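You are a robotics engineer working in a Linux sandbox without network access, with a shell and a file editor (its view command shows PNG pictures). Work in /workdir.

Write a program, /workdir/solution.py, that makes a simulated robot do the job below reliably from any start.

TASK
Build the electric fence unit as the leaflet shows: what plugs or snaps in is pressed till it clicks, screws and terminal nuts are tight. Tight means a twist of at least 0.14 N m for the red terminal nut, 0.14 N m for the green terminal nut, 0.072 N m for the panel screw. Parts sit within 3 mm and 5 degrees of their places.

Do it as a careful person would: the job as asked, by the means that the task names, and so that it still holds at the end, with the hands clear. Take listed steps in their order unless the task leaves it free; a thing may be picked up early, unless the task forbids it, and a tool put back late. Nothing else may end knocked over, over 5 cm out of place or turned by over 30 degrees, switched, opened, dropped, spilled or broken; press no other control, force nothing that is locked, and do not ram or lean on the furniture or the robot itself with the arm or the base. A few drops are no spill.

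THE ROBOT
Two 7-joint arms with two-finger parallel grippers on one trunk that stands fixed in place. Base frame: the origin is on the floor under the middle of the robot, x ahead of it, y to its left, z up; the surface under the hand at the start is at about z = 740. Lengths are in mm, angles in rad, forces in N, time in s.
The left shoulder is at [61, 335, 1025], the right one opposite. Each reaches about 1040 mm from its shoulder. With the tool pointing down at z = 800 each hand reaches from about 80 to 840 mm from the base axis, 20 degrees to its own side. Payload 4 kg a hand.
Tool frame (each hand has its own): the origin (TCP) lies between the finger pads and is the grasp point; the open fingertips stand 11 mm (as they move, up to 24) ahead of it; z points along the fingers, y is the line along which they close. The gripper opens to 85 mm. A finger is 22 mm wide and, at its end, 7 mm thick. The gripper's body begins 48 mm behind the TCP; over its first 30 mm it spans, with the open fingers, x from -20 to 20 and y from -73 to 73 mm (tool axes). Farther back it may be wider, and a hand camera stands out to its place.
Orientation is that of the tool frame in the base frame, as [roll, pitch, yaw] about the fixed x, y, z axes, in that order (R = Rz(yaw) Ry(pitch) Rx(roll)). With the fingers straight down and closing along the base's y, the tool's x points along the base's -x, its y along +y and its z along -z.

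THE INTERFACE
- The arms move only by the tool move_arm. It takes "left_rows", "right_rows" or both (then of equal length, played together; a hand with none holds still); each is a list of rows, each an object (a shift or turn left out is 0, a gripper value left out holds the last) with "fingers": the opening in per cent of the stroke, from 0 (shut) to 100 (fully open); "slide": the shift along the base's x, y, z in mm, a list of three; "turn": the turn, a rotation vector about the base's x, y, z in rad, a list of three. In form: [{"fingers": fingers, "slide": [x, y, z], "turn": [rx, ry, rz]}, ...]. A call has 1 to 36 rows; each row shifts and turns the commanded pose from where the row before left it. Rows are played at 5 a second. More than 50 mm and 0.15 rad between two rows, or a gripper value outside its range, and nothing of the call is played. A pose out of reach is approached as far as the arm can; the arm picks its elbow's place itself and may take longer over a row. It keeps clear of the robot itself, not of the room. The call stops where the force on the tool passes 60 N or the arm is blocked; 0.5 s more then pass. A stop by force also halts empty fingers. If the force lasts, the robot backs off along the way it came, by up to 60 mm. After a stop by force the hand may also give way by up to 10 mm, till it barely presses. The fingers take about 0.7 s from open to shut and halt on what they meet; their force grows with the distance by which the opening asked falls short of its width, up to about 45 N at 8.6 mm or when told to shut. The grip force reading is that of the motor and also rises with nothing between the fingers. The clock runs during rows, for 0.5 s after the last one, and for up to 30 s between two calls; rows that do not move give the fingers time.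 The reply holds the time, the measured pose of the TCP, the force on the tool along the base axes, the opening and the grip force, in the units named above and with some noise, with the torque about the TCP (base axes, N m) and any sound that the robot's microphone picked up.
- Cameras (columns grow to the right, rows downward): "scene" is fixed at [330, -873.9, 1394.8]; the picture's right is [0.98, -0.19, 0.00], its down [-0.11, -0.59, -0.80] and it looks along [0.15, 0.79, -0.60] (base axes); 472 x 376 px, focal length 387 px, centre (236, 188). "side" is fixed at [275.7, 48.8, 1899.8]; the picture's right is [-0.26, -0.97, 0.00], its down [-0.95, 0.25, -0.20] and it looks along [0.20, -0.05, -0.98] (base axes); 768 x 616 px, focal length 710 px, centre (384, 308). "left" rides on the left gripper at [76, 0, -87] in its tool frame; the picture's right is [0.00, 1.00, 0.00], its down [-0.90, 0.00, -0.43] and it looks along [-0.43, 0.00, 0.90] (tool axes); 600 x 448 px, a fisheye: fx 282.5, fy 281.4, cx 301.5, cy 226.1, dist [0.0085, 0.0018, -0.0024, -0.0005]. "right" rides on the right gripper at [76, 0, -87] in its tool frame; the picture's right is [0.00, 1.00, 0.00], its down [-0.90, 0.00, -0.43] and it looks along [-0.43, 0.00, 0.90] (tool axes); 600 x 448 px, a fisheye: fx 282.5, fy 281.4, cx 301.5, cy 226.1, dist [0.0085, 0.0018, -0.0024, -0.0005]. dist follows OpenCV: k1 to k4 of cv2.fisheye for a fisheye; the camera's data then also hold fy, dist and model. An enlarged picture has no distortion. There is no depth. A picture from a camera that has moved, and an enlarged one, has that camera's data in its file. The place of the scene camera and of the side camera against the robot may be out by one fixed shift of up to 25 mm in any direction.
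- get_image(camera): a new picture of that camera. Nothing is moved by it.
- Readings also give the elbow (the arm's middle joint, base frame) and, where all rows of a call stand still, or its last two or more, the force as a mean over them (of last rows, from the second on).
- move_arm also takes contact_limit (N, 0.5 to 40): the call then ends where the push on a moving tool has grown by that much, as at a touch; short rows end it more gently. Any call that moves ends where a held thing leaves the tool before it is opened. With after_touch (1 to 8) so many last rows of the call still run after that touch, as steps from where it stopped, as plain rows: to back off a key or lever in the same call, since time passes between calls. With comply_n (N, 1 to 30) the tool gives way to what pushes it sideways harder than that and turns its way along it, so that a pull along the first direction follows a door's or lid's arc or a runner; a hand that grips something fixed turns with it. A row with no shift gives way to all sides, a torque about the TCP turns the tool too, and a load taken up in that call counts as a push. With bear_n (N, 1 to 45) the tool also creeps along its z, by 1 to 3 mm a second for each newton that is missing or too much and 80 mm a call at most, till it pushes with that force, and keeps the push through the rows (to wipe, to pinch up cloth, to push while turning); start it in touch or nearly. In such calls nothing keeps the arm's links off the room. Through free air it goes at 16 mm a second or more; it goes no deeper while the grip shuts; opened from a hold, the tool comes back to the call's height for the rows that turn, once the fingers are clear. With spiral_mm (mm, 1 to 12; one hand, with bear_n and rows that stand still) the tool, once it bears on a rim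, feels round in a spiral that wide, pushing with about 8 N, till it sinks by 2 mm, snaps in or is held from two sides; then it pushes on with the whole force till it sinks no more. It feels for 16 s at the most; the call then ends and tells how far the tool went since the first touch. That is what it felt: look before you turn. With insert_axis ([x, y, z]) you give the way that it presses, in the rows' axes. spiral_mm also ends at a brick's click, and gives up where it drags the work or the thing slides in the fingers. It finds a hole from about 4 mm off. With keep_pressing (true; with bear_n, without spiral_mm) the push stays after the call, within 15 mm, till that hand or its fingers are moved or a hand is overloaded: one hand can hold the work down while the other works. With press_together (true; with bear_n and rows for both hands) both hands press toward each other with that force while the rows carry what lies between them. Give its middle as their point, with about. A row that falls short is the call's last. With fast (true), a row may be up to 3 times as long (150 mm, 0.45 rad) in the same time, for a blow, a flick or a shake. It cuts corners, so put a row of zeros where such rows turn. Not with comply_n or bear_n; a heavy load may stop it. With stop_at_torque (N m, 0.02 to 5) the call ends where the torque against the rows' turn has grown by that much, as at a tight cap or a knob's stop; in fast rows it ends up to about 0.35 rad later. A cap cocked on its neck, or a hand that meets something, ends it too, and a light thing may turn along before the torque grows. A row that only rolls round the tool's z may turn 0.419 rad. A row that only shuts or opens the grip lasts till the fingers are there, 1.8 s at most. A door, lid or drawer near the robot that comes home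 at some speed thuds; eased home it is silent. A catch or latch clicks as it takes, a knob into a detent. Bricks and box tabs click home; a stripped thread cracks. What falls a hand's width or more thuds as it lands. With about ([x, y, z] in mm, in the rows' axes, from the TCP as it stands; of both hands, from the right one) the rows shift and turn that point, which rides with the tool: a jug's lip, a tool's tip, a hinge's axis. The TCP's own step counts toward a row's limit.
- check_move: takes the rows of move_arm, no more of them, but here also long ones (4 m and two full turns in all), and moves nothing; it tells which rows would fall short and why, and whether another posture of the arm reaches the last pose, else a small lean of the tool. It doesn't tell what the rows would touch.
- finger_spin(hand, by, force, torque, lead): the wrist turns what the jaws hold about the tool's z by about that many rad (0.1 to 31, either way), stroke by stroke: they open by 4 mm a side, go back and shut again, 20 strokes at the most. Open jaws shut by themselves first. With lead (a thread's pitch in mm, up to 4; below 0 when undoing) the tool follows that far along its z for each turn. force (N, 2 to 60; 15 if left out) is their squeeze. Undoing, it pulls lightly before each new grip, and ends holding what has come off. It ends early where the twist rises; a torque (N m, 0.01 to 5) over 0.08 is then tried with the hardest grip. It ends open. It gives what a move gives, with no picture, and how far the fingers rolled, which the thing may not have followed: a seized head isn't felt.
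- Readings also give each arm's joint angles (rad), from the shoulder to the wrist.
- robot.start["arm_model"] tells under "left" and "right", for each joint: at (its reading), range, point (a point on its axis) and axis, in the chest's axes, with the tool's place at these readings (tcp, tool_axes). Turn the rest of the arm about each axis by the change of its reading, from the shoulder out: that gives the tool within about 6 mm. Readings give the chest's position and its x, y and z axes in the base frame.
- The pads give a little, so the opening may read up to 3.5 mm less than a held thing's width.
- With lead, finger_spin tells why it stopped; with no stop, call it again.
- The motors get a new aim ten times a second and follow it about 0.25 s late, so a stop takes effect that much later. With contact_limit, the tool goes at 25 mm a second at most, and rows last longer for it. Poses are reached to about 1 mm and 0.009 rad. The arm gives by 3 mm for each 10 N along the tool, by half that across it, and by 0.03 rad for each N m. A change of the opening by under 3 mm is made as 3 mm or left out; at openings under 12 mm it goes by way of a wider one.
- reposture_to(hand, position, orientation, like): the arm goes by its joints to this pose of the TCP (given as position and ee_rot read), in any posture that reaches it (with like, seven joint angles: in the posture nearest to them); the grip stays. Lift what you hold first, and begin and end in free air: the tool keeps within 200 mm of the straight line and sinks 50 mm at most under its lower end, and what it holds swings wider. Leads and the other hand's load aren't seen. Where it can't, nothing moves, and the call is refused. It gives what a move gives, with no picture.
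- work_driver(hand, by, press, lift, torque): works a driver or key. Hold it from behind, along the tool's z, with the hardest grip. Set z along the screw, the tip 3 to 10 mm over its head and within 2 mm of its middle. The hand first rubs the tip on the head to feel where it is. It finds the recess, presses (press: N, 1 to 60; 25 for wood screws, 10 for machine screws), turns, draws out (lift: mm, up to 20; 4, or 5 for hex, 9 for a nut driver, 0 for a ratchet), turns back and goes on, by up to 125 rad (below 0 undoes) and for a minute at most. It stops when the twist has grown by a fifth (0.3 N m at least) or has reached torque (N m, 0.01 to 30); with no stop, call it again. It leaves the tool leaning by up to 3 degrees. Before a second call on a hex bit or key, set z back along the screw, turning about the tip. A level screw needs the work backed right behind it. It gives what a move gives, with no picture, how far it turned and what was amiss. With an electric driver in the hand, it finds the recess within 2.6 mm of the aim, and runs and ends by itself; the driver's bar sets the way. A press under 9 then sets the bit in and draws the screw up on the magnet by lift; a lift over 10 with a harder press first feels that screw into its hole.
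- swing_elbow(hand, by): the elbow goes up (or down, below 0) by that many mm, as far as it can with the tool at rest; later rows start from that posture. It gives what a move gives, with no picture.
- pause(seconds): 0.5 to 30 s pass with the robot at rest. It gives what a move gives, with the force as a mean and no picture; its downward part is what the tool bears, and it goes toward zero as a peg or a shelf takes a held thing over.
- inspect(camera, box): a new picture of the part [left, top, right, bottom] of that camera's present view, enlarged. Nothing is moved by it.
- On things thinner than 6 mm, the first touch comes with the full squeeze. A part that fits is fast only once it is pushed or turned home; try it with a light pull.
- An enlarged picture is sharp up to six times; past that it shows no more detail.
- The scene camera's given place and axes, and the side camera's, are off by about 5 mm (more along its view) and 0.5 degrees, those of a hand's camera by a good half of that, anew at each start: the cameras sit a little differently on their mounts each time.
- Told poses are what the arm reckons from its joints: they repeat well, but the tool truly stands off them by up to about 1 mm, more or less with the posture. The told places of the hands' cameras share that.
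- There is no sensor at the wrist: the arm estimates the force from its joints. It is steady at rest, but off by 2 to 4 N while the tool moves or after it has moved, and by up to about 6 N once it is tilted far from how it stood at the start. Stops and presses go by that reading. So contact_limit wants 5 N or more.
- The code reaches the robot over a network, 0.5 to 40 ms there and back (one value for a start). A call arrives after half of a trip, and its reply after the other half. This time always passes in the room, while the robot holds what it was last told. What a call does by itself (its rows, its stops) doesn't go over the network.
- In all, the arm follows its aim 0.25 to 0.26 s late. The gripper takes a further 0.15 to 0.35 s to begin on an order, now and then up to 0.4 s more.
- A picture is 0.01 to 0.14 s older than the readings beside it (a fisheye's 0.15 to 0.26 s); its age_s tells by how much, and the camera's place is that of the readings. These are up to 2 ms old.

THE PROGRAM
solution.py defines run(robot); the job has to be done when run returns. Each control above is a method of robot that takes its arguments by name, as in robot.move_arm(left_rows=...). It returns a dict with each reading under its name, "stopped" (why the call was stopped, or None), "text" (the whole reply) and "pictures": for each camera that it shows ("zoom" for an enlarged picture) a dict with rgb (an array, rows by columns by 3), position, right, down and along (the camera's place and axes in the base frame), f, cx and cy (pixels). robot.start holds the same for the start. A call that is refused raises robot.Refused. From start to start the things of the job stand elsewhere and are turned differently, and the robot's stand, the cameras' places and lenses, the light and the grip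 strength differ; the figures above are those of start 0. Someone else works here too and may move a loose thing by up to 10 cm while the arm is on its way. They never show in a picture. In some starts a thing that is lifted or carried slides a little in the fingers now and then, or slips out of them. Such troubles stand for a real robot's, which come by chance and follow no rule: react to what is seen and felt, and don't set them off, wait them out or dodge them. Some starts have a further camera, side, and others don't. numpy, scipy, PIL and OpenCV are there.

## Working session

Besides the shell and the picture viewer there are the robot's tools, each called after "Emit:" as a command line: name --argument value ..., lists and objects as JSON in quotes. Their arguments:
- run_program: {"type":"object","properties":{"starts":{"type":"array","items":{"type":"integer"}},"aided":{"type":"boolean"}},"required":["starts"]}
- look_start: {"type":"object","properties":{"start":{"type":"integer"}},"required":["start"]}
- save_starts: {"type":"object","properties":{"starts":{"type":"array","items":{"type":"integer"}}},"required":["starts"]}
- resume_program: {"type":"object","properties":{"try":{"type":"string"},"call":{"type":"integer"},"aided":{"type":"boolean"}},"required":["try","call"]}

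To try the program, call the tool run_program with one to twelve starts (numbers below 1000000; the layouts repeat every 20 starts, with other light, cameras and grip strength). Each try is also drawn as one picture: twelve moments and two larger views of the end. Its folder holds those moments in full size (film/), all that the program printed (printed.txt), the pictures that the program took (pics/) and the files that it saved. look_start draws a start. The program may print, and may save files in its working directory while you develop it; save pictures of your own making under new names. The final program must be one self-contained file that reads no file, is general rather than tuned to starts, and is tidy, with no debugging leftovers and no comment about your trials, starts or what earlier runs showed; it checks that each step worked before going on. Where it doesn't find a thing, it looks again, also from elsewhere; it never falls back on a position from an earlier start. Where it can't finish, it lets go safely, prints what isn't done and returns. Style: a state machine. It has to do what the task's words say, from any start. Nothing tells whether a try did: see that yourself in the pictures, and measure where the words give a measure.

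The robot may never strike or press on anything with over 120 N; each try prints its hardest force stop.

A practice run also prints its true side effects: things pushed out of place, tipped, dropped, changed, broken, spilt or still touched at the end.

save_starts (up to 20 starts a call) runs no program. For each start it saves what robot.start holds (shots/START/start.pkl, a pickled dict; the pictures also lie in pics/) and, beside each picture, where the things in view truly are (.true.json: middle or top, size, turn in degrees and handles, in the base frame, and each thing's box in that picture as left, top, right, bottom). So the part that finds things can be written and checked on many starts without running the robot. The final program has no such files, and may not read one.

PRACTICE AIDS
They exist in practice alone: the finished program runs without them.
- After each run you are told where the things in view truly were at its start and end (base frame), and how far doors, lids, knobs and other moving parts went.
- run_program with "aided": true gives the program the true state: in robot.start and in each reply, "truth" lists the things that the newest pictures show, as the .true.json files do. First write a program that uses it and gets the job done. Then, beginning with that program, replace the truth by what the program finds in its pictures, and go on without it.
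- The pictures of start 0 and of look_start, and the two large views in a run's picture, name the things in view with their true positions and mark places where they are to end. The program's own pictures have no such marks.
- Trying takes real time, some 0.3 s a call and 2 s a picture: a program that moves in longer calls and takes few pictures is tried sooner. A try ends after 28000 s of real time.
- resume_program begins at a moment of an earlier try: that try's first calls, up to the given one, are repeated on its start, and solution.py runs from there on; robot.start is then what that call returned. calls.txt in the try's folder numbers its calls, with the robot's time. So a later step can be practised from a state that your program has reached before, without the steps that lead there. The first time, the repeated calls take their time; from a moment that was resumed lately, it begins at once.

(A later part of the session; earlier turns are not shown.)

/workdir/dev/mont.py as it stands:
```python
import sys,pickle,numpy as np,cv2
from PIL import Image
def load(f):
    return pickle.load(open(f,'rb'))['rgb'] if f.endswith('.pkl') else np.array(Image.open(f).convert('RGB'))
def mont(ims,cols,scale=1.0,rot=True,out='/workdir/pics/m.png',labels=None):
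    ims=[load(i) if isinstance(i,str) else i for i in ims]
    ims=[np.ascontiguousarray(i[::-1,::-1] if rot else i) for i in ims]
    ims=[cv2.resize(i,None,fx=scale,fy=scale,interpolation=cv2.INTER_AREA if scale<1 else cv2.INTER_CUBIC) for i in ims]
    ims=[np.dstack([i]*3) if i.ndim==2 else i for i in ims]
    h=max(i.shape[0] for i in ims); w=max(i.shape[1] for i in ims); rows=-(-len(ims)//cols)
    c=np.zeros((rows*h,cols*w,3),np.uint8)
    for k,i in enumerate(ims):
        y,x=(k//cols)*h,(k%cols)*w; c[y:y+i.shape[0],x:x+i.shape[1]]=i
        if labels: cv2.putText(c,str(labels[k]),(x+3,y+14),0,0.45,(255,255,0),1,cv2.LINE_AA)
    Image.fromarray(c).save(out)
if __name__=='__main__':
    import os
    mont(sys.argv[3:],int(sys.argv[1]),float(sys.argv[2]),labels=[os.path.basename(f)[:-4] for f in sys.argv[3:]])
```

```bash
cd /workdir && cat src/s70*; cat dev/dbg.py dev/build.py
```

```text
# ----------------------------------------------------------------------------
# Choosing a hand and a grasp
# ----------------------------------------------------------------------------

PITCHES = (0, 6, -6, 12, -12, 20, -20, 30, -30, 40, -40)
OPEN_TO_TAKE = 8.0
OPEN_TO_LEAVE = 5.0
# Room beside the hand, room under it, and what it costs to have no more than that.
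MARGINS = ((6, 3.0, 0.0), (3, 2.0, 1.5), (1, 1.0, 5.0))


def clearance_cost(relief, T, opening):
    """The cost of how near the hand, at pose T, comes to the things beside it; None where it hits them."""
    points, behind = gripper_points(opening)
    points = carry(T, points)
    for beside, under, cost in MARGINS:
        if relief.over(points - np.where(behind, under, 0.4)[:, None] * UP, beside) <= 0:
            return cost
    return None


class Grasp:
    """The tool's pose in a part's frame, and the width between the pads."""

    def __init__(self, tool, width, cost):
        self.tool, self.width, self.cost = tool, width, cost


@functools.lru_cache(None)
def grasps(kind):
    """The grasps of a kind of part at which nothing but the pads touches it."""
    found = []
    flips = (0, math.pi) if kind.symmetry == 1 else (0,)
    for choice, grip in enumerate(kind.grips):
        for (rank, depth), pitch, offset, flip in itertools.product(enumerate(grip.depths), PITCHES, (0, 6, -6), flips):
            tool = (flat_pose(*grip.point, grip.heading - math.pi / 2 + flip) @ pose(turn=(0, pitch * DEG, 0))
                    @ POINTING_DOWN @ pose((offset, 0, depth - tip_length(grip.width))))
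            gaps = [kind.model.gap(carry(tool, gripper_points(grip.width + more)[0])).min() for more in (3, OPEN_TO_TAKE)]
            if gaps[0] > 0.8 and gaps[1] > 1.5:
                found.append(Grasp(tool, grip.width, 0.5 * choice + 0.8 * rank + abs(pitch) / 7 + abs(offset) / 5))
    return found


def holds(hands, kind, T, relief, opening, lift=15.0, steepest=45.0, among=None):
    """The ways to hold a part that stands at T and to raise it straight by `lift`: for each
    (hand, grasp) the cost and the pose, of those that are the same for this part, to take it by."""
    found = {}
    for grasp in grasps(kind):
        able = [hand for hand in hands if among is None or (hand, grasp) in among]
        for turn in kind.turns if able else ():
            tool = T @ turn @ grasp.tool
            if abs(tool[2, 1]) > 0.1 or tool[2, 2] > -math.cos(steepest * DEG):
                continue
            reaching = [hand for hand in able if hand.can_take(tool) and hand.can_take(shifted(tool, lift * UP))]
            cost = clearance_cost(relief, tool, grasp.width + opening) if reaching else None
            for hand in reaching if cost is not None else ():
                strain = cost + 0.08 * hand.twist(tool) ** 2 + (hand.stretch(tool) / REACH[1]) ** 8
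                if strain < found.get((hand, grasp), (math.inf,))[0]:
                    found[hand, grasp] = (strain, T @ turn)
    return found


def seat_holds(hands, step, parent, relief):
    """The ways to hold a step's part where it is let go."""
    found = {}
    for rank, height in enumerate(step.let_go):
        T = shifted(parent @ step.seat, height * UP)
        ways = holds(hands, step.kind, T, relief, OPEN_TO_LEAVE, step.hover - height + 5, 15 if step.snaps else 32)
        for key, (cost, goal) in ways.items():
            if cost + 2.5 * rank < found.get(key, (math.inf,))[0]:
                found[key] = (cost + 2.5 * rank, goal)
    return found


class Plan:
    """Which hand takes a part by which grasp, from which pose of it to which."""

    def __init__(self, hand, grasp, start, goal, cost):
        self.hand, self.grasp, self.start, self.goal, self.cost = hand, grasp, start, goal, cost

    def route(self):
        """The tool's way, roughly, from where it is now."""
        hand, poses = self.hand, []
        last, yaw = hand.pose, hand.yaw
        for T in (self.start @ self.grasp.tool, self.goal @ self.grasp.tool):
            above = hand.within_reach(shifted(T, 100 * UP))
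            poses += hand.path(last, above, yaw, hand.winding(above))[::-1][::4][::-1] + [T, above]
            last, yaw = above, hand.winding(above)
        return poses


def plans_between(starts, goals):
    """The plans that join two sets of holds, the best first."""
    plans = [Plan(*key, start, goals[key][1], key[1].cost + cost + goals[key][0])
             for key, (cost, start) in starts.items() if key in goals]
    return sorted(plans, key=lambda plan: plan.cost)


def table_steps(bench, kind, relief, awkwardness, most=6):
    """For some free places of the table, the least awkward first: steps that set a part down there, turned in various ways."""
    outline = kind.model.edge_points(6.0)
    yaws = np.arange(0, 2 * math.pi / kind.symmetry - 0.1, math.pi / 4) if kind.symmetry else (0,)
    tried = []
    for spot in sorted(bench.free_spots(relief, kind.size[:2].min() / 2 + 25), key=awkwardness):
        if len(tried) < most and all(np.linalg.norm(spot - other) > 60 for other in tried):
            steps = [Step(kind, None, (*spot, TABLE, yaw), 0, 25) for yaw in yaws]
            steps = [step for step in steps if relief.over(carry(step.seat, outline), 12) <= 1]
            if steps:
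                tried.append(spot)
                yield steps


def stopovers(bench, kind, relief, takes, seats):
    """Plans to free places of the table from which a part can go on to its seat, each with its step."""
    crews = [{hand for hand, _ in ways} for ways in (takes, seats)]

    def awkwardness(spot):
        T = tool_pose((*spot, TABLE + 40))
        return max(min(abs(hand.stretch(T) - 480) for hand in crew) for crew in crews)

    for steps in table_steps(bench, kind, relief, awkwardness) if takes and seats else ():
        options = []
        for step in steps:
            there = holds(crews[0] | crews[1], kind, step.seat, relief, OPEN_TO_TAKE, step.hover, among={*takes, *seats})
            first, onward = plans_between(takes, there), plans_between(there, seats)
            if first and onward:
                options.append((first[0].cost + onward[0].cost, first[0], step))
        for _, plan, step in sorted(options, key=lambda option: option[0])[:2]:
            yield plan, step


def side_viewpoints(hands, relief, target):
    """(hand, pose) pairs from which a camera has a clear view of a point near the table, from low down."""
    found = []
    for distance, hand, twist in itertools.product((220, 280, 340), hands, np.arange(-7, 8) * 0.37):
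        azimuth = hand.bearing(target) + twist
        T = hand.viewpoint(target, distance, twist, 0.74 * np.array([-math.sin(azimuth), math.cos(azimuth), 0]), 0.42)
        way = unit(carry(T, hand.mount[:3, 3]) - target)
        if 0.25 < way[2] < 0.5 and hand.can_take(T):
            sight = target + way * np.arange(15, distance, 3)[:, None]
            if relief.over(sight, 6) < 0 and relief.over(carry(T, gripper_points(STROKE)[0]), 12) < -10:
                found.append((distance / 100 + abs(abs(twist) - 1.7) + hands.index(hand) * 3, hand, T))
    return [(hand, T) for _, hand, T in sorted(found, key=lambda option: option[0])]
import pickle, time as _time, traceback, base64, zlib
np.set_printoptions(precision=2, suppress=True, linewidth=200)
_D = dict(t=0.0, n=0, t0=_time.time())
def _log(*a):
    with open('log.txt', 'a') as f: print(*a, file=f)
def _state(job):
    b = job.bench
    return dict(housing=b.housing, fitted=[(k.name, T) for k, T in b.fitted], loose=[(p.kind.name, p.pose, p.turn_known) for p in b.loose], rack=b.rack,
                table=b.table, unknown=b.unknown, todo=len(job.todo), hand=job.hand.name, t=_D['t'], hands={h.name: (h.mount, h.table_rgb, h.shoulder) for h in job.hands})
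def note(*a, job=None):
    _log(f"{_D['t']:.0f}", *a, *([f'[real {_time.time()-_D["t0"]:.0f} cpu {_time.process_time():.0f} MB {__import__("resource").getrusage(0).ru_maxrss//1024}]'] if job and a[1] == 'choose' else []))
    if job is not None and a[1] == 'choose':
        open(f"state_{_D['t']:06.1f}_{len(STEPS)-len(job.todo):02d}.z", 'wb').write(zlib.compress(pickle.dumps(_state(job))))
def trace(h, r):
    _D['t'] = r.get('time', _D['t'])
    extra = {k: v for k, v in r.items() if v is not None and not k.startswith(('left_', 'right_', 'chest', 'arm_')) and k not in ('text', 'pictures', 'time') and 'joints allow' not in k}
    _log(f"      ~{_D['t']:.1f}", h.name[0], h.position.round(1), 'F', h.force, 'w', h.opening, 'tw', round(h.twist(h.pose), 1), 'q7', r[h.name + '_joint angles'][6], extra or '')
def keep(job, name, views, items):
    for v in views:
        _D['n'] += 1
        f = f"v{_D['n']:03d}_{name}_{job.todo[0].kind.name.replace(' ', '')}"
        pickle.dump(dict(jpg=cv2.imencode('.jpg', v.image.rgb, [1, 96])[1], lens=vars(v.lens), tool=v.tool, camera=v.camera, table_rgb=v.image.table_rgb, opening=job.hand.opening,
                         items=[(_name(m), T) for m, T in items or []], blockers=[(_name(m), T) for m, T in v.blockers], held=job.held), open(f + '.vw', 'wb'))
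def _kinds(): return {k.name: k for k in globals().values() if isinstance(k, Kind)}
def _name(m):
    for k in _kinds().values():
        if k.model is m: return k.name
    return 'rack' if m is RACK else 'empty' if m is EMPTY_HOUSING else 'fingers'
RESUME = None
import os
if 'FAST' in globals():
    Job.tighten = Job.verify
    TRIES_A_STEP = 3
    _stop = Job.stop
    def stop(self):
        if len(self.todo) > 1 and self.todo[0].kind not in (PANEL, BOARD) and self.held is None and self.bench.housing is not None:
            note('SKIPPED', self.todo.pop(0).kind.name); self.setbacks = self.surveys = 0; self.failed_grasps = []
            return self.choose
        return _stop(self)
    Job.stop = stop
def run(robot):
    try:
        if RESUME is None: return Job(robot).run()
        st = pickle.loads(zlib.decompress(base64.b64decode(RESUME))); K = _kinds()
        class R:
            def __init__(s): s.start = dict(robot.start); s.start.setdefault('arm_model', {n: {'point': [None, v[2] - np.array(robot.start['chest position'])]} for n, v in st['hands'].items()})
            def __getattr__(s, k): return getattr(robot, k)
        job = Job(R()); b = job.bench
        b.housing, b.rack, b.table, b.unknown = st['housing'], st['rack'], st['table'], st['unknown']
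        b.fitted = [(K[n], T) for n, T in st['fitted']]
        for n, T, known in st['loose']: b.loose.append(Part(K[n], T)); b.loose[-1].turn_known = known
        for h in job.hands:
            h.mount, h.table_rgb, _ = st['hands'][h.name]
            if h.name == st['hand']: job.hand = h
        job.todo = job.todo[len(STEPS) - st['todo']:][:RESUME_STEPS]; job.relief = b.relief(); job.run(job.choose)
    except Exception:
        _log(traceback.format_exc()); raise
"""build.py [-d] [-r STATEFILE NSTEPS] [tails]: -d enables the '#D ' lines and adds dev/dbg.py"""
import sys,glob,re,base64,os
args=sys.argv[1:]; dbg='-d' in args; args=[a for a in args if a!='-d']; tail=''
if '-r' in args:
    i=args.index('-r'); f=glob.glob(args[i+1])[0]; n=int(args[i+2]); del args[i:i+3]; dbg=True
    tail=f"\nRESUME = {base64.b64encode(open(f,'rb').read())!r}\nRESUME_STEPS = {n}\n"
    t=float(os.path.basename(f).split('_')[1]); calls=[l.split() for l in open(os.path.dirname(f)+'/calls.txt')]
    print('resume at call',[c[0] for c in calls if c[-1] in('move_arm','swing_elbow') and float(c[1])<=t+0.06][-1])
mods=sorted(glob.glob('/workdir/src/s*.py'))
src='\n\n'.join(open(f).read().strip('\n')+'\n' for f in mods)
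src=re.sub(r'(?m)^( *)#D ',r'\1',src) if dbg else re.sub(r'(?m)^ *#D .*\n','',src)
if '-f' in args: args.remove('-f'); src+='\nFAST = 1\n'
for t in (['dbg'] if dbg else [])+args: src+='\n\n'+open(f'/workdir/dev/{t}.py').read()
src+=tail
open('/workdir/solution.py','w').write(src); compile(src,'solution.py','exec'); print(len(src.splitlines()),'lines')
```

```bash
cd /workdir && cat src/s80*
```

```text
# ----------------------------------------------------------------------------
# The job: a state machine. Each state is a method that returns the next one.
# ----------------------------------------------------------------------------

LOOKOUTS = ((600, 0), (600, 170), (600, -170), (480, 80), (720, 80))
CALIBRATION_VIEWS = ((290, 0.0, 0.0), (290, 1.3, 0.0), (270, -1.3, -0.1), (250, -2.7, -0.3))
SURVEY_GRID = ((-140, 60), (30, 60), (190, 60), (190, 240), (30, 240), (-140, 240), (-140, 430), (30, 430), (190, 430))
SURVEY_SHIFTS = ((0, 0), (-50, 80), (20, -50))
TRIES_A_STEP = 6


class Job:
    def __init__(self, robot):
        self.robot = robot
        self.right, self.left = self.hands = Hand(robot, "right"), Hand(robot, "left")
        self.hand = self.left
        self.bench = Bench()
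        self.relief = self.bench.relief()
        self.todo = list(STEPS)
        self.setbacks = 0
        self.part = self.plan = self.step = self.offset = self.held = self.home = None
        self.surveys = self.alignments = 0
        self.failed_grasps = []

    def run(self, state=None):
        state = state or self.locate
        while state is not None:
            try:
                #D note('==', state.__name__, self.todo[0].kind.name if self.todo else '', job=self)
                state = state()
            except (Setback, self.robot.Refused) as setback:
                print(f"{state.__name__}: {setback}")
                #D note('SETBACK', setback)
                self.setbacks += 1
                state = self.recover if self.setbacks < TRIES_A_STEP else self.stop

    # Moves that the states share

    def park(self):
        place = (300, 540 * self.hand.side, TABLE + 320)
        self.hand.fly(tool_pose(place, self.hand.bearing(place) + math.pi), self.relief, STROKE)

    def use(self, hand):
        """Makes this the working hand, with the other one out of its way."""
        if hand is not self.hand:
            self.park()
            self.hand = hand
        return hand

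    def nearest_hand(self, point):
        """The hand that has a point better within its reach; the working one where they are about equal."""
        return min(self.hands, key=lambda hand: np.linalg.norm(point - hand.shoulder) - 60 * (hand is self.hand))

    def view_housing(self, distance, twist=0.0, lean=0.0):
        hand, housing = self.hand, self.bench.housing
        hand.fly(hand.viewpoint(carry(housing, RIM * UP), distance, twist, (0, lean, 0)), self.relief, STROKE)
        return hand.look(carry(housing, rectangle(200, 270, RIM)))

    def find_parent(self, step, load=()):
        """Measures anew where a step's parent is, as the unit has some play in its fixture. Gives the views."""
        bench, parent = self.bench, step.parent
        T = bench.pose_of(parent)
        blockers = [*load, *((model, at) for model, at in bench.unit() if model is not parent.model)]
        views = [self.hand.look(None, blockers), self.hand.look_at(step.kind.model, T @ step.seat, 25, blockers)]
        useful = views[:1] if parent is HOUSING else views
        T, _ = search_pose(useful, parent.model, T, (5, 5, 0, 0.02))
        T, share = fit_pose(useful, parent.model, T, (2, 2, 0.5, 0.002, 0.002, 0.01), 1.5)
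        #D note('  parent', (T - bench.pose_of(parent))[:3, 3], round(yaw_of(T) / DEG, 2), round(share, 2)); keep(self, 'parent', views, [(parent.model, T)])
        if share < 0.25:
            raise Setback(f"the {parent.name} is not seen where it should be")
        bench.housing = flat_pose(*(T @ inverse(bench.seat_of(parent)))[:2, 3], TABLE, yaw_of(T))
        return T, views

    def proud(self):
        """How far the held part still is over where it is to be let go."""
        return self.hand.position[2] - self.home[2, 3]

    # Getting to know the table

    def locate(self):
        """Finds the housing."""
        hand, views = self.use(self.right), []
        for place in LOOKOUTS:
            hand.fly(hand.viewpoint(np.array([*place, TABLE]), 450, 0, (0, -0.2, 0)), self.relief, STROKE)
            views.append(hand.look())
            if len(views) > 1:
                T, share = find_white_box(views, EMPTY_HOUSING, (170, 240), RIM)
                #D note('housing', None if T is None else (T[:3, 3], yaw_of(T) / DEG), share); keep(self, 'locate', views, [] if T is None else [(EMPTY_HOUSING, T)])
                if share > 0.45:
                    self.bench.housing = flat_pose(*T[:2, 3], TABLE, yaw_of(T))
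                    self.relief = self.bench.relief()
                    return self.calibrate
        print("The housing is not to be seen.")
        return self.stop

    def calibrate(self):
        """Measures, on the housing, how each camera sits on its hand."""
        for hand in self.hands:
            self.use(hand)
            views = [self.view_housing(distance, twist * hand.side, lean) for distance, twist, lean in CALIBRATION_VIEWS]
            housing, mount, error = calibrate(views, self.bench.housing)
            #D note('calibrated', housing[:3, 3], yaw_of(housing) / DEG, mount[:3, 3], round(error, 2)); keep(self, 'calib', views, [(HOUSING.model, housing)])
            if error > 2:
                raise Setback(f"the {hand.name} camera's views of the housing differ by {error:.1f} mm")
            self.bench.housing, hand.mount = housing, mount
        return self.survey

    def survey(self):
        """Looks over the table on both sides of the housing, and notes all that stands there."""
        shift = SURVEY_SHIFTS[self.surveys % len(SURVEY_SHIFTS)]
        self.surveys += 1
        views, wide_views = [], []
        for hand in sorted(self.hands, key=lambda hand: hand is not self.hand):
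            self.use(hand)
            for x, y in np.add(SURVEY_GRID, shift):
                target = self.bench.housing[:3, 3] + (x, y * hand.side, 0)
                hand.fly(hand.viewpoint(target, 370), self.relief, STROKE)
                views.append(hand.look(box=CLEAR_VIEW))
                wide_views.append(hand.look())
        self.bench.take_stock(views, wide_views, [step.kind for step in self.todo])
        self.relief = self.bench.relief()
        #D keep(self, 'survey', views + wide_views, None)
        return self.choose

    # Taking a part

    def choose(self):
        """Picks the part for the next step."""
        if not self.todo:
            return self.stop
        kind = self.todo[0].kind
        parts = [part for part in self.bench.loose if part.kind is kind]
        if not parts:
            if self.surveys >= len(SURVEY_SHIFTS):
                print(f"No {kind.name} is to be seen.")
                return self.stop
            return self.survey
        seat = carry(self.bench.pose_of(self.todo[0].parent), self.todo[0].seat[:3, 3])
        self.part = min(parts, key=lambda part: np.linalg.norm(part.pose[:3, 3] - seat))
        return self.sight

    def sight(self):
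        """Looks at the part from above, to be sure of its place."""
        part, kind = self.part, self.part.kind
        middle = carry(part.pose, kind.model.middle)
        hand = self.use(self.nearest_hand(middle))
        hand.fly(hand.viewpoint(middle, 200 + 0.7 * kind.size.max()), self.relief, STROKE)
        view = hand.look_at(kind.model, part.pose, 20, self.bench.around(middle, part))
        T, score = examine([view], kind, part.pose)
        #D note('  sight', (T - part.pose)[:3, 3], round(wrap(yaw_of(T) - yaw_of(part.pose)) / DEG, 1), round(score, 2)); keep(self, 'sight', [view], [(kind.model, T)])
        if score < 0.3:
            raise Setback(f"the {kind.name} is no longer where it was")
        part.pose = T
        return self.prepare if part.turn_known else self.orient

    def orient(self):
        """Looks under the relay from the side, to see which way its blade runs."""
        part, evidence, taken = self.part, 0.0, []
        hands = sorted(self.hands, key=lambda hand: hand is not self.hand)
        for hand, T in side_viewpoints(hands, self.bench.relief(part), carry(part.pose, 4 * UP)):
            if len(taken) == 3 or abs(evidence) > 6:
                break
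            if any(np.linalg.norm(turn_between(T, other)) < 0.5 for other in taken):
                continue
            self.use(hand)
            if hand.can_follow(hand.path(hand.pose, T, hand.yaw, hand.winding(T))):
                hand.fly(T, self.relief, STROKE)
                view = hand.look_at(RELAY.model, part.pose, 8, self.bench.around(part.pose[:3, 3], part))
                found, _ = fit_pose([view], RELAY.model, part.pose, (1, 1, 1, 0, 0, 0.02), 2.0)
                evidence += blade_evidence(view, found)
                taken.append(T)
                #D note('  blade', round(evidence, 1)); keep(self, 'blade', [view], [(RELAY.model, found)])
        if evidence < 0:
            part.pose = part.pose @ flat_pose(0, 0, 0, math.pi / 2)
        part.turn_known = True
        return self.prepare

    def prepare(self):
        """Chooses the hand and the grasp: to the seat at one go if it can be done, else to a better place first."""
        part, step, relief = self.part, self.todo[0], self.bench.relief(self.part)
        parent = self.bench.pose_of(step.parent)
        takes = holds(self.hands, part.kind, part.pose, relief, OPEN_TO_TAKE)
        seats = seat_holds(self.hands, step, parent, relief)
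        direct = sorted(plans_between(takes, seats),
                        key=lambda plan: plan.cost + 0.5 * (plan.hand is not self.hand) + 2 * self.failed_grasps.count(plan.grasp))
        options = itertools.chain(((plan, step) for plan in direct[:8]),
                                  stopovers(self.bench, part.kind, relief, takes, seats))
        #D note('  holds', len(takes), len(seats), len(direct))
        for plan, step in options:
            hand = self.use(plan.hand)
            if hand.can_follow(plan.route()):
                self.plan, self.step = plan, step
                seat = step.seat if step.parent is None else parent @ step.seat
                self.offset = inverse(seat) @ plan.goal
                #D note('  plan', hand.name, 'direct' if step.parent else ('via', step.seat[:2, 3]), 'cost', round(plan.cost, 1), 'grasp', round(plan.grasp.cost, 1), plan.grasp.width, 'lean', yaw_and_lean(plan.start @ plan.grasp.tool)[1] / DEG, yaw_and_lean(plan.goal @ plan.grasp.tool)[1] / DEG)
                return self.approach
            #D note('  cannot follow', hand.name, round(plan.cost, 1))
        raise Setback(f"no hand can take the {part.kind.name} to its seat")

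    def approach(self):
        """Brings the open fingers over the part, looks once more, and lowers them round it."""
        hand, part, plan, kind = self.hand, self.part, self.plan, self.part.kind
        if kind is PANEL:
            T, share = fit_pose([self.view_housing(290, hand.twist(plan.goal @ plan.grasp.tool))], HOUSING.model,
                                self.bench.housing, (2, 2, 0.5, 0.002, 0.002, 0.01), 2.0)
            if share < 0.4:
                raise Setback("the housing is not seen where it should be")
            self.bench.housing = T
        tool = plan.start @ plan.grasp.tool
        top = carry(part.pose, kind.model.corners)[:, 2].max()
        hover = shifted(tool, (top + 30 + tip_length(plan.grasp.width) - tool[2, 3]) * UP)
        hand.fly(hover, self.relief, plan.grasp.width + OPEN_TO_TAKE)
        view = hand.look_at(kind.model, part.pose, 15, self.bench.around(part.pose[:3, 3], part))
        if view.open_to(carry(part.pose, kind.model.corners)).mean() > 0.5:
            T, score = examine([view], kind, plan.start, 3.0)
            #D note('  hover', (T - plan.start)[:3, 3], round(wrap(yaw_of(T) - yaw_of(plan.start)) / DEG, 1), round(score, 2)); keep(self, 'hover', [view], [(kind.model, T)])
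            if score < 0.25:
                raise Setback(f"the {kind.name} is no longer where it was")
            plan.start = flat_pose(*T[:2, 3], plan.start[2, 3], yaw_of(T))
            tool = plan.start @ plan.grasp.tool
        hand.trim(tool)
        if not hand.descend(tool, 6):
            self.failed_grasps.append(plan.grasp)
            raise Setback(f"the fingers met something beside the {kind.name}")
        return self.take

    def take(self):
        """Shuts the fingers on the part and lifts it."""
        hand, plan = self.hand, self.plan
        if not -3.5 < hand.grip(0) - plan.grasp.width < 2.5:
            self.failed_grasps.append(plan.grasp)
            raise Setback(f"the fingers shut to {hand.opening:.1f} mm on the {self.part.kind.name}")
        self.held = inverse(hand.pose) @ plan.start
        self.bench.loose.remove(self.part)
        self.relief = self.bench.relief()
        self.alignments = 0
        hand.rise(15, 8)
        return self.carry

    # Fitting it

    def seat_pose(self, parent=None):
        """Where the held part is to be let go."""
        step = self.step
        if step.parent is None:
            return step.seat @ self.offset
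        return (self.bench.pose_of(step.parent) if parent is None else parent) @ step.seat @ self.offset

    def carry(self):
        """Brings the part over its seat."""
        hand, step = self.hand, self.step
        hover = shifted(self.seat_pose() @ inverse(self.held), (step.hover - self.offset[2, 3]) * UP)
        hand.fly(hover, self.relief, load=carry(self.held, step.kind.model.edge_points(6.0)))
        if not hand.descend(hover):
            raise Setback(f"the hand was stopped over the {step.kind.name}'s seat: {hand.reply['stopped']}")
        return self.align

    def align(self):
        """Measures how the part sits in the fingers and where its seat is, and lines the two up."""
        hand, step, kind = self.hand, self.step, self.step.kind
        self.alignments += 1
        hand.go([], rest=1)
        T = hand.pose @ self.held
        view = hand.look() if kind is PANEL else hand.look_at(kind.model, T, 7)
        T, share = fit_in_hand(view, kind, view.tool @ self.held)
        #D keep(self, 'held', [view], [(kind.model, T)])
        if share < 0.3:
            raise Setback(f"the {kind.name} is not seen in the fingers")
        self.held = inverse(view.tool) @ T
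        parent = None
        if step.parent is not None and kind is not PANEL:
            parent, _ = self.find_parent(step, [(kind.model, T)])
        self.home = self.seat_pose(parent) @ inverse(self.held)
        hand.trim(self.home)
        return self.insert

    def insert(self):
        """Lowers the part till it touches, feels for its seat if need be, and presses it home."""
        hand, step = self.hand, self.step
        early = self.offset[2, 3]
        slides_in = early > 1 and not step.thread
        hand.clicks = 0
        untouched = hand.descend(shifted(self.home, (0 if slides_in else -3) * UP), step.entry - early + 7, 7)
        #D note('  touch', round(self.proud(), 1), untouched)
        if step.parent is None or (slides_in and untouched):
            return self.release
        force = 28 if step.snaps else 6 if step.thread else 10
        for spiral in (2.5, 5.0) if self.proud() < step.entry - early + 3 else ():
            if self.proud() > 3:
                hand.press(max(force, 10), spiral_mm=spiral)
            hand.press(force)
            #D note('  pressed', round(self.proud(), 1), hand.clicks, hand.position - self.home[:3, 3])
            if step.snaps and not hand.clicks and self.proud() < 3:
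                hand.press(force + 10)
            if hand.clicks if step.snaps else self.proud() < 2.5:
                if slides_in and self.proud() < -1:
                    hand.rise(-self.proud())
                return self.release
        hand.rise(max(step.hover - early - self.proud(), 5), 8)
        if self.alignments < 3:
            return self.align
        self.failed_grasps.append(self.plan.grasp)
        raise Setback(f"the {step.kind.name} does not go into its seat")

    def release(self):
        """Lets go and draws the fingers straight up."""
        hand, step = self.hand, self.step
        hand.grip(self.plan.grasp.width + OPEN_TO_LEAVE)
        self.held = None
        if step.parent is None:
            self.part.pose = self.seat_pose()
            self.bench.loose.append(self.part)
        else:
            self.bench.fitted.append((step.kind, self.bench.seat_of(step.parent) @ step.seat))
        self.relief = self.bench.relief()
        hand.rise(step.hover + 5, 12)
        return self.sight if step.parent is None else self.tighten if step.thread else self.verify

    def tighten(self):
        """Runs a screw or a nut down its thread with the fingers, with the hand that can stand straightest over it."""
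        step, grip, thread = self.step, self.step.kind.grips[0], self.step.thread
        tips = grip.point[2] - grip.depths[0]
        at_panel = step.seat[2, 3] + tips < PANEL_TOP + 3

        def tool_over(hand, parent):
            point = carry(parent @ step.seat, (0, 0, grip.point[2]))
            T = tool_pose(point + (tip_length(grip.width) - grip.depths[0]) * UP, hand.bearing(point) + math.pi)
            return hand.within_reach(T, point, (REACH[0], REACH[1] - 3))

        parent = self.bench.pose_of(step.parent)
        hand = self.use(min(self.hands, key=lambda hand: 0.02 * (hand is not self.hand)
                            + np.linalg.norm(yaw_and_lean(tool_over(hand, parent))[1])))
        hand.fly(shifted(tool_over(hand, parent), 45 * UP), self.relief, grip.width + OPEN_TO_TAKE)
        parent, _ = self.find_parent(step)
        tool = tool_over(hand, parent)
        hand.trim(tool)
        if at_panel:
            if hand.descend(shifted(tool, -3 * UP), 10, 6) or hand.position[2] > tool[2, 3] + 4:
                raise Setback(f"the fingers do not reach the panel beside the {step.kind.name}")
            lowest = hand.position[2] + 0.8
            #D note('  panel felt', round(hand.position[2] - tool[2, 3], 1))
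            hand.rise(4)
        else:
            lowest = tool[2, 3]
            if not hand.descend(shifted(tool, thread.length * UP), 6):
                raise Setback(f"the fingers met something beside the {step.kind.name}")
        hand.grip(0)
        hand.press(6)
        turned = 0.0
        for _ in range(9):
            lead = float(np.clip((hand.position[2] - lowest) / 3, 0.02, thread.pitch))
            reply = hand.spin(by=19, force=20, torque=thread.torque, lead=lead)
            turned += reply["fingers rolled"]
            #D note('  spin', round(lead, 2), reply['fingers rolled'], round(turned, 1), 'over lowest', round(hand.position[2] - lowest, 1))
            if "twist" in str(reply["stopped"]) and reply["fingers rolled"] < 0.15:
                break
        else:
            raise Setback(f"the {step.kind.name} does not get tight")
        hand.grip(grip.width + OPEN_TO_TAKE)
        hand.rise(45)
        hand.raise_elbow()
        return self.verify

    def verify(self):
        """Looks whether the part sits in its seat."""
        hand, step, kind = self.hand, self.step, self.step.kind
        if kind is PANEL:
            seat = self.bench.pose_of(PANEL)
            view = self.view_housing(300)
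        else:
            hand.fly(shifted(hand.pose, 15 * UP), self.relief)
            last = self.bench.fitted.pop()
            parent, (_, view) = self.find_parent(step)
            self.bench.fitted.append(last)
            seat = parent @ step.seat
            view = view.behind([(step.parent.model, parent)])
        spin = 0.05 if kind.symmetry else 0
        T, _ = search_pose([view], kind.model, seat, (4, 4, 0, spin))
        T, share = fit_pose([view], kind.model, T, (2, 2, 3 if kind.size.max() > 40 else 0.01, 0.01, 0.01, spin), 1.5)
        #D note('  verify', kind.name, (T - seat)[:3, 3], turn_between(seat, T) / DEG, round(share, 2)); keep(self, 'verify', [view], [(kind.model, T)])
        self.todo.pop(0)
        self.setbacks = self.surveys = 0
        self.failed_grasps = []
        return self.choose

    # When things go wrong

    def recover(self):
        """Gets the hand free and clear, and goes back to looking."""
        hand = self.hand
        if self.bench.housing is None or any(hand.mount is NOMINAL_MOUNT for hand in self.hands):
            return self.locate
        hand.go([], rest=2)
        if self.held is not None and abs(hand.opening - self.plan.grasp.width) < 3.5:
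            self.step, self.offset = Step(self.step.kind, None, (0, 0, 0), 9, 25), np.eye(4)
            self.step.seat = self.plan.start
            return self.carry
        self.held = None
        if self.plan is not None:
            hand.grip(max(hand.opening, self.plan.grasp.width + OPEN_TO_LEAVE))
        return self.survey

    def stop(self):
        """Takes the hands clear, and says what is not done."""
        try:
            self.park()
        except (Setback, self.robot.Refused) as setback:
            print(f"stop: {setback}")
        if self.todo:
            print("Not fitted: " + ", ".join(step.kind.name for step in self.todo) + ".")
        else:
            print("The fence unit is built.")


def run(robot):
    Job(robot).run()
```

```bash
cd /workdir && grep -h "blade" runs/02[45]_start*/log.txt | head -40; cat dev/tplan.py dev/tstock.py dev/dv.py dev/sumlog.py; ls runs | tail -20
```

```text
443   blade 16.1
316   blade -13.5
380   blade -15.4
305   blade -13.8
520   blade 15.9
484   blade -15.7
659   blade -16.0
from dv import *
import time
K={k.name:k for k in list(globals().values()) if isinstance(k,Kind)}
def fake(name):
    h=Hand.__new__(Hand); h.name=name; h.side=1 if name=='left' else -1; h.shoulder=np.array([61,335*h.side,1025.]); h.mount=NOMINAL_MOUNT; return h
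hands=[fake('right'),fake('left')]
def plan_all(b,verbose=True):
    out=[]
    for st in STEPS:
        t=time.time(); parent=b.pose_of(st.parent)
        part=min((p for p in b.loose if p.kind is st.kind),key=lambda p:np.linalg.norm(p.pose[:3,3]-carry(parent,st.seat[:3,3])))
        r=b.relief(part); takes=holds(hands,st.kind,part.pose,r,OPEN_TO_TAKE); seats=seat_holds(hands,st,parent,r); d=plans_between(takes,seats)
        if d: p=d[0]; s=f'{p.hand.name[0]}{p.cost:.0f}/{np.linalg.norm(yaw_and_lean(p.goal@p.grasp.tool)[1])/DEG:.0f}'+('^' if p.goal[2,3]>(parent@st.seat)[2,3]+1 and not st.thread else '')
        else:
            o=next(stopovers(b,st.kind,r,takes,seats),None); s=f'NONE({len(takes)},{len(seats)})' if o is None else f'via{o[0].cost:.0f}'
        if st.kind is RELAY: s+=f' sv{len(side_viewpoints(hands,r,carry(part.pose,4*UP)))}'
        if not d or d[0].cost>3.5: out.append(f'{st.kind.name[:4]}:{s}'+(f'[{time.time()-t:.0f}s]' if time.time()-t>4 else ''))
        b.loose.remove(part); b.fitted.append((st.kind,b.seat_of(st.parent)@st.seat))
    print(' '.join(out))
if __name__=='__main__':
  for s in map(int,sys.argv[1:]):
    H,loose,rack,table,unk=pickle.load(open(f'/workdir/dev/found{s}.pk','rb'))
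    b=Bench(); b.housing=H; b.loose=[Part(K[n],T) for n,T in loose]; b.rack=rack; b.table=table; b.unknown=unk
    print(s,H[:2,3].round(),end=' '); plan_all(b)
def load(s):
    H,loose,rack,table,unk=pickle.load(open(f'/workdir/dev/found{s}.pk','rb'))
    b=Bench(); b.housing=H; b.loose=[Part(K[n],T) for n,T in loose]; b.rack=rack; b.table=table; b.unknown=unk; return b
def upto(b,n):
    for st in STEPS[:n]:
        b.loose.remove([p for p in b.loose if p.kind is st.kind][0]); b.fitted.append((st.kind,b.seat_of(st.parent)@st.seat))
def why(b,kind,T,r,op,lift,n=4,reach=True):
    rows=[]
    for g in grasps(kind):
        for turn in kind.turns:
            tool=T@turn@g.tool; ok=[h.name[0] for h in hands if h.can_take(tool) and h.can_take(shifted(tool,lift*UP))]
            if reach and not ok: continue
            p,k=gripper_points(g.width+op); w=carry(tool,p)-np.where(k,1,.4)[:,None]*UP
            m=next((m for m in (8,6,4,3,2,1,0) if r.over(w,m)<=0),-1)
            mm=min(max(m+1,0),8); r.over(w,mm); i,j=np.round(w[:,:2]-MAP_CORNER).astype(int).T; e=r.widened[mm][i,j]-w[:,2]
            rows.append((-m if reach else (g.cost,-m),g.cost,e.max(),f'm{m} cost{g.cost:.1f} w{g.width} lean{yaw_and_lean(tool)[1]/DEG} yaw{yaw_and_lean(tool)[0]/DEG:.0f} {ok} hit{e.max():.1f} tool{p[e.argmax()]} at{w[e.argmax()]-b.housing[:3,3]}'))
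    for x in sorted(rows,key=lambda x:x[:3])[:n]: print('   ',x[3])
"""tstock.py RUNDIR first_view_no [nfitted]: take stock offline from a saved survey"""
from dv import *
import resource,time,zlib
def rss(): return resource.getrusage(resource.RUSAGE_SELF).ru_maxrss//1024
def survey_of(run,k=0):
    fs=sorted(glob.glob(f'/workdir/runs/{run}/v*_survey_*'))[36*k:36*k+36]
    vs=[lv(f) for f in fs]
    H=lv(sorted(glob.glob(f'/workdir/runs/{run}/v*_calib_*'))[-1]).items[0][1]
    return vs[:18],vs[18:],H
if __name__=='__main__':
    print('base',rss())
    vs,ws,H=survey_of(sys.argv[1]); print('loaded',rss())
    b=Bench(); b.housing=H; t=time.process_time()
    b.take_stock(vs,ws,[s.kind for s in STEPS]); print('stock',len(b.loose),rss(),round(time.process_time()-t,1))
    r=b.relief(); [r.over(np.zeros((1,3)),m) for m in (1,3,6,12)]; print('relief',rss())
    for p in b.loose: print(p.kind.name,p.pose[:3,3],end='; ')
    print((b.unknown>TABLE).sum(), b.unknown.sum(dtype=float))
"""dev loader: exec the src modules, plus drawing helpers"""
import glob,pickle,sys,os
sys.path.insert(0,'/workdir/dev')
for f in sorted(glob.glob('/workdir/src/s*.py')):
    exec(compile(open(f).read(),f,'exec'),globals())
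from mont import mont
View.rgb=property(lambda v:v.image.rgb)
np.set_printoptions(precision=2,suppress=True,linewidth=200)
_a=0.445
MOUNT0=np.eye(4); MOUNT0[:3,:3]=np.array([[0,1,0],[-np.cos(_a),0,-np.sin(_a)],[-np.sin(_a),0,np.cos(_a)]]).T; MOUNT0[:3,3]=(76.3,0,-87.4)
def told(p):
    T=np.eye(4); T[:3,:3]=Rotation.from_matrix(np.stack([p['right'],p['down'],p['along']],1)).as_matrix(); T[:3,3]=p['position']; return T
def draw(view,items,up=1,gamma=0.8,crop=None):
    im=(255*(view.rgb/255.)**gamma).astype(np.uint8)
    if up!=1: im=cv2.resize(im,None,fx=up,fy=up,interpolation=cv2.INTER_CUBIC)
    allu=[]
    for model,T in items:
        o=Outline(view,model,T,3.0/up*1.5)
        for u in o.uv:
            q=np.round((u+0.5)*up-0.5).astype(int); im[q[1],q[0]]=(255,0,255)
        allu.append((o.uv+.5)*up)
    if crop is not None and len(np.vstack(allu)):
        u=np.vstack(allu); c=(u.min(0)+u.max(0))/2; x,y=np.clip(c-crop/2,0,np.array(im.shape[1::-1])-crop).astype(int); im=im[y:y+crop,x:x+crop]
    return im
def mount(pos,rv):
    M=pose(turn=np.array(rv)/1000)@MOUNT0; M[:3,3]=pos; return M
M0={'right':mount((75.7,0.8,-88.2),(-2.97,1.84,1.56)),'left':mount((75.6,0,-87.9),(-1.8,1.7,1.7))}
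def v6(n,h):
    p=pickle.load(open(f'/workdir/runs/006_start0/{n}.pkl','rb')); tool=told(p)@inverse(MOUNT0)
    tool[:3,3]-={'right':(-.35,-.4,.3),'left':(-.75,-.8,-.45)}[h]
    return View(p,tool@M0[h])
def ortho_grid(v,T,hx,hy,z,res,step):
    X,Y=np.meshgrid(np.arange(hx,-hx,-res),np.arange(hy,-hy,-res),indexing='ij')
    im=sample(v.rgb,v.project(carry(T,np.stack([X,Y,0*X+z],-1)))).astype(np.uint8).copy()
    for a in np.arange(-(hx//step)*step,hx,step):
        r=min(int((hx-a)/res),len(im)-1); im[r,::5]=(255,0,255); cv2.putText(im,f'{a:g}',(0,r),0,0.35,(0,0,255))
    for a in np.arange(-(hy//step)*step,hy,step):
        c=min(int((hy-a)/res),im.shape[1]-1); im[::5,c]=(255,0,255); cv2.putText(im,f'{a:g}',(c,10),0,0.35,(0,0,255))
    return im
def ldpk(f):
    rgb,lens,cam,tool,Ts=pickle.load(open(f if f[0]=='/' else '/workdir/runs/'+f+'.pk','rb'))
    v=View(dict(rgb=rgb,f=1,cx=0,cy=0),cam); vars(v.lens).update(lens); v.tool=tool; v.Ts=Ts; return v
def draw2(view,items,gamma=0.8,col=(255,0,255)):
    im=(255*(view.rgb/255.)**gamma).astype(np.uint8)
    for m,T in items:
        for u in np.round(Outline(view,m,T,6).uv).astype(int): im[u[1]:u[1]+2,u[0]:u[0]+2]=col
    return im
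def truth(s):
    import json
    out={}
    for f in glob.glob(f'/workdir/shots/{s%20}/pics/*.true.json'):
        d=json.load(open(f))
        for t in d['things']: out[(t['name'],*t['centre'])]=t
    return list(out.values())
def housing_of(s):
    t=[t for t in truth(s) if t['name'].endswith('fuse')][0]
    return flat_pose(t['centre'][0]+175,t['centre'][1]+(225 if t['name'][0]=='r' else 265),740)
def ldvw(f):
    d=pickle.load(open(f if f[0]=='/' else '/workdir/runs/'+f+'.vw','rb'))
    v=View(dict(rgb=cv2.imdecode(d['png'],1),f=1,cx=0,cy=0),d['camera']); vars(v.lens).update(d['lens']); v.tool=d['tool']; v.handname=d['hand']; v.extra=d
    v.blockers=[(gripper_model(d['opening'],False),v.tool)]
    t=table_colour(v.rgb)
    if t is not None: v.table_rgb=t
    return v

PAL={'table':(0,70,50),'wood':(110,80,40),'metal':(120,120,200),'white':(200,200,200),'grey':(255,255,255),'black':(0,0,0),'red':(255,0,0),'gold':(150,150,0),'orange':(255,120,0),'amber':(255,190,0),'yellow':(255,255,0),'green':(0,255,0),'blue':(0,80,255)}
def classes(v):
    im=np.zeros_like(v.rgb); im[:]=(255,0,255)
    for k in ('wood','metal','white','grey','black','table','red','gold','orange','amber','yellow','green','blue'): im[v.mask(k)]=PAL[k]
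    return im

KINDS={k.name:k for k in list(globals().values()) if isinstance(k,Kind)}
def _model(n,opening): return KINDS[n].model if n in KINDS else RACK if n=='rack' else EMPTY_HOUSING if n=='empty' else gripper_model(round(opening),False)
def lv(f):
    """load a debug view written by dbg.keep; f may be a glob below runs/"""
    f=sorted(glob.glob(f if f[0]=='/' else '/workdir/runs/'+f))[0]; d=pickle.load(open(f,'rb'))
    v=View(dict(rgb=cv2.imdecode(d['jpg'],1),f=1,cx=0,cy=0),d['camera'],(),d['table_rgb']); vars(v.lens).update(d['lens']); v.tool=d['tool']
    v.blockers=[(_model(n,d['opening']),T) for n,T in d['blockers']]; v.items=[(_model(n,d['opening']),T) for n,T in d['items']]; v.names=[n for n,_ in d['items']]
    v.held=d['held']; v.opening=d['opening']; v.file=os.path.basename(f)[:-3]; return v
def show(files,cols=3,size=420,overlay=True,out='/workdir/pics/m.png'):
    import PIL.Image
    ims=[]
    for f in files:
        v=lv(f) if isinstance(f,str) else f
        im=draw2(v,v.items if overlay else []); s=size/max(im.shape[:2]); im=cv2.resize(im,None,fx=s,fy=s,interpolation=cv2.INTER_AREA)
        c=np.zeros((size,size,3),np.uint8); c[:im.shape[0],:im.shape[1]]=im; cv2.putText(c,getattr(v,'file',''),(2,12),0,0.45,(255,255,0)); ims.append(c)
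    while len(ims)%cols: ims.append(0*ims[0])
    PIL.Image.fromarray(np.vstack([np.hstack(ims[i:i+cols]) for i in range(0,len(ims),cols)])).save(out)
def debug(fn=print):
    """enable the '#D note' lines of s50..s70 in this module"""
    import re
    globals()['note']=fn
    for f in ('s50_find','s60_bench','s70_plan'):
        exec(compile(re.sub(r'(?m)^( *)#D ',r'\1',open(f'/workdir/src/{f}.py').read()),f,'exec'),globals())
"""sumlog.py RUNDIR: one line per step"""
import sys,re
for run in sys.argv[1:]:
    print('---',run); line=''
    for l in open(f'/workdir/runs/{run}/log.txt'):
        if l.startswith('      ~'): continue
        l=re.sub(r'\s+',' ',l.strip()).replace('[ ','[').replace(' ]',']'); l=re.sub(r'(\.\d)\d+',r'\1',l); t,_,r=l.partition(' ')
        if r.startswith('== choose'):
            print(line); line=t+' '+re.sub(r' \[real.*','',r[10:])+':'
        elif r.startswith('plan'): line+=' |'+re.sub(r' lean.*| grasp.*','',r[4:]).replace("('via', array(",'via').replace('))','')
        elif r.startswith('in hand'): line+=' H'+re.sub(r' size cue \S+ turn','',r[7:])
        elif r.startswith('touch'): line+=' T'+r[6:].replace(' True','').replace(' False','!')
        elif r.startswith('pressed'): line+=' P'+r[7:]
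        elif r.startswith('verify'): line+=' V'+re.sub(r'^verify [a-z ]+','',r)
        elif r.startswith(('SETBACK','SKIP','spin','cannot','blade','push','Traceback','fetch','rest')): line+=' <'+r[:90]+'>'
    print(line)
021_start28
021_start29
021_start30
022_start20
023_start0
024_start20
024_start23
024_start30
025_start31
025_start32
025_start33
025_start34
025_start35
025_start36
025_start37
025_start38
025_start39
025_start41
025_start42
025_start44
```

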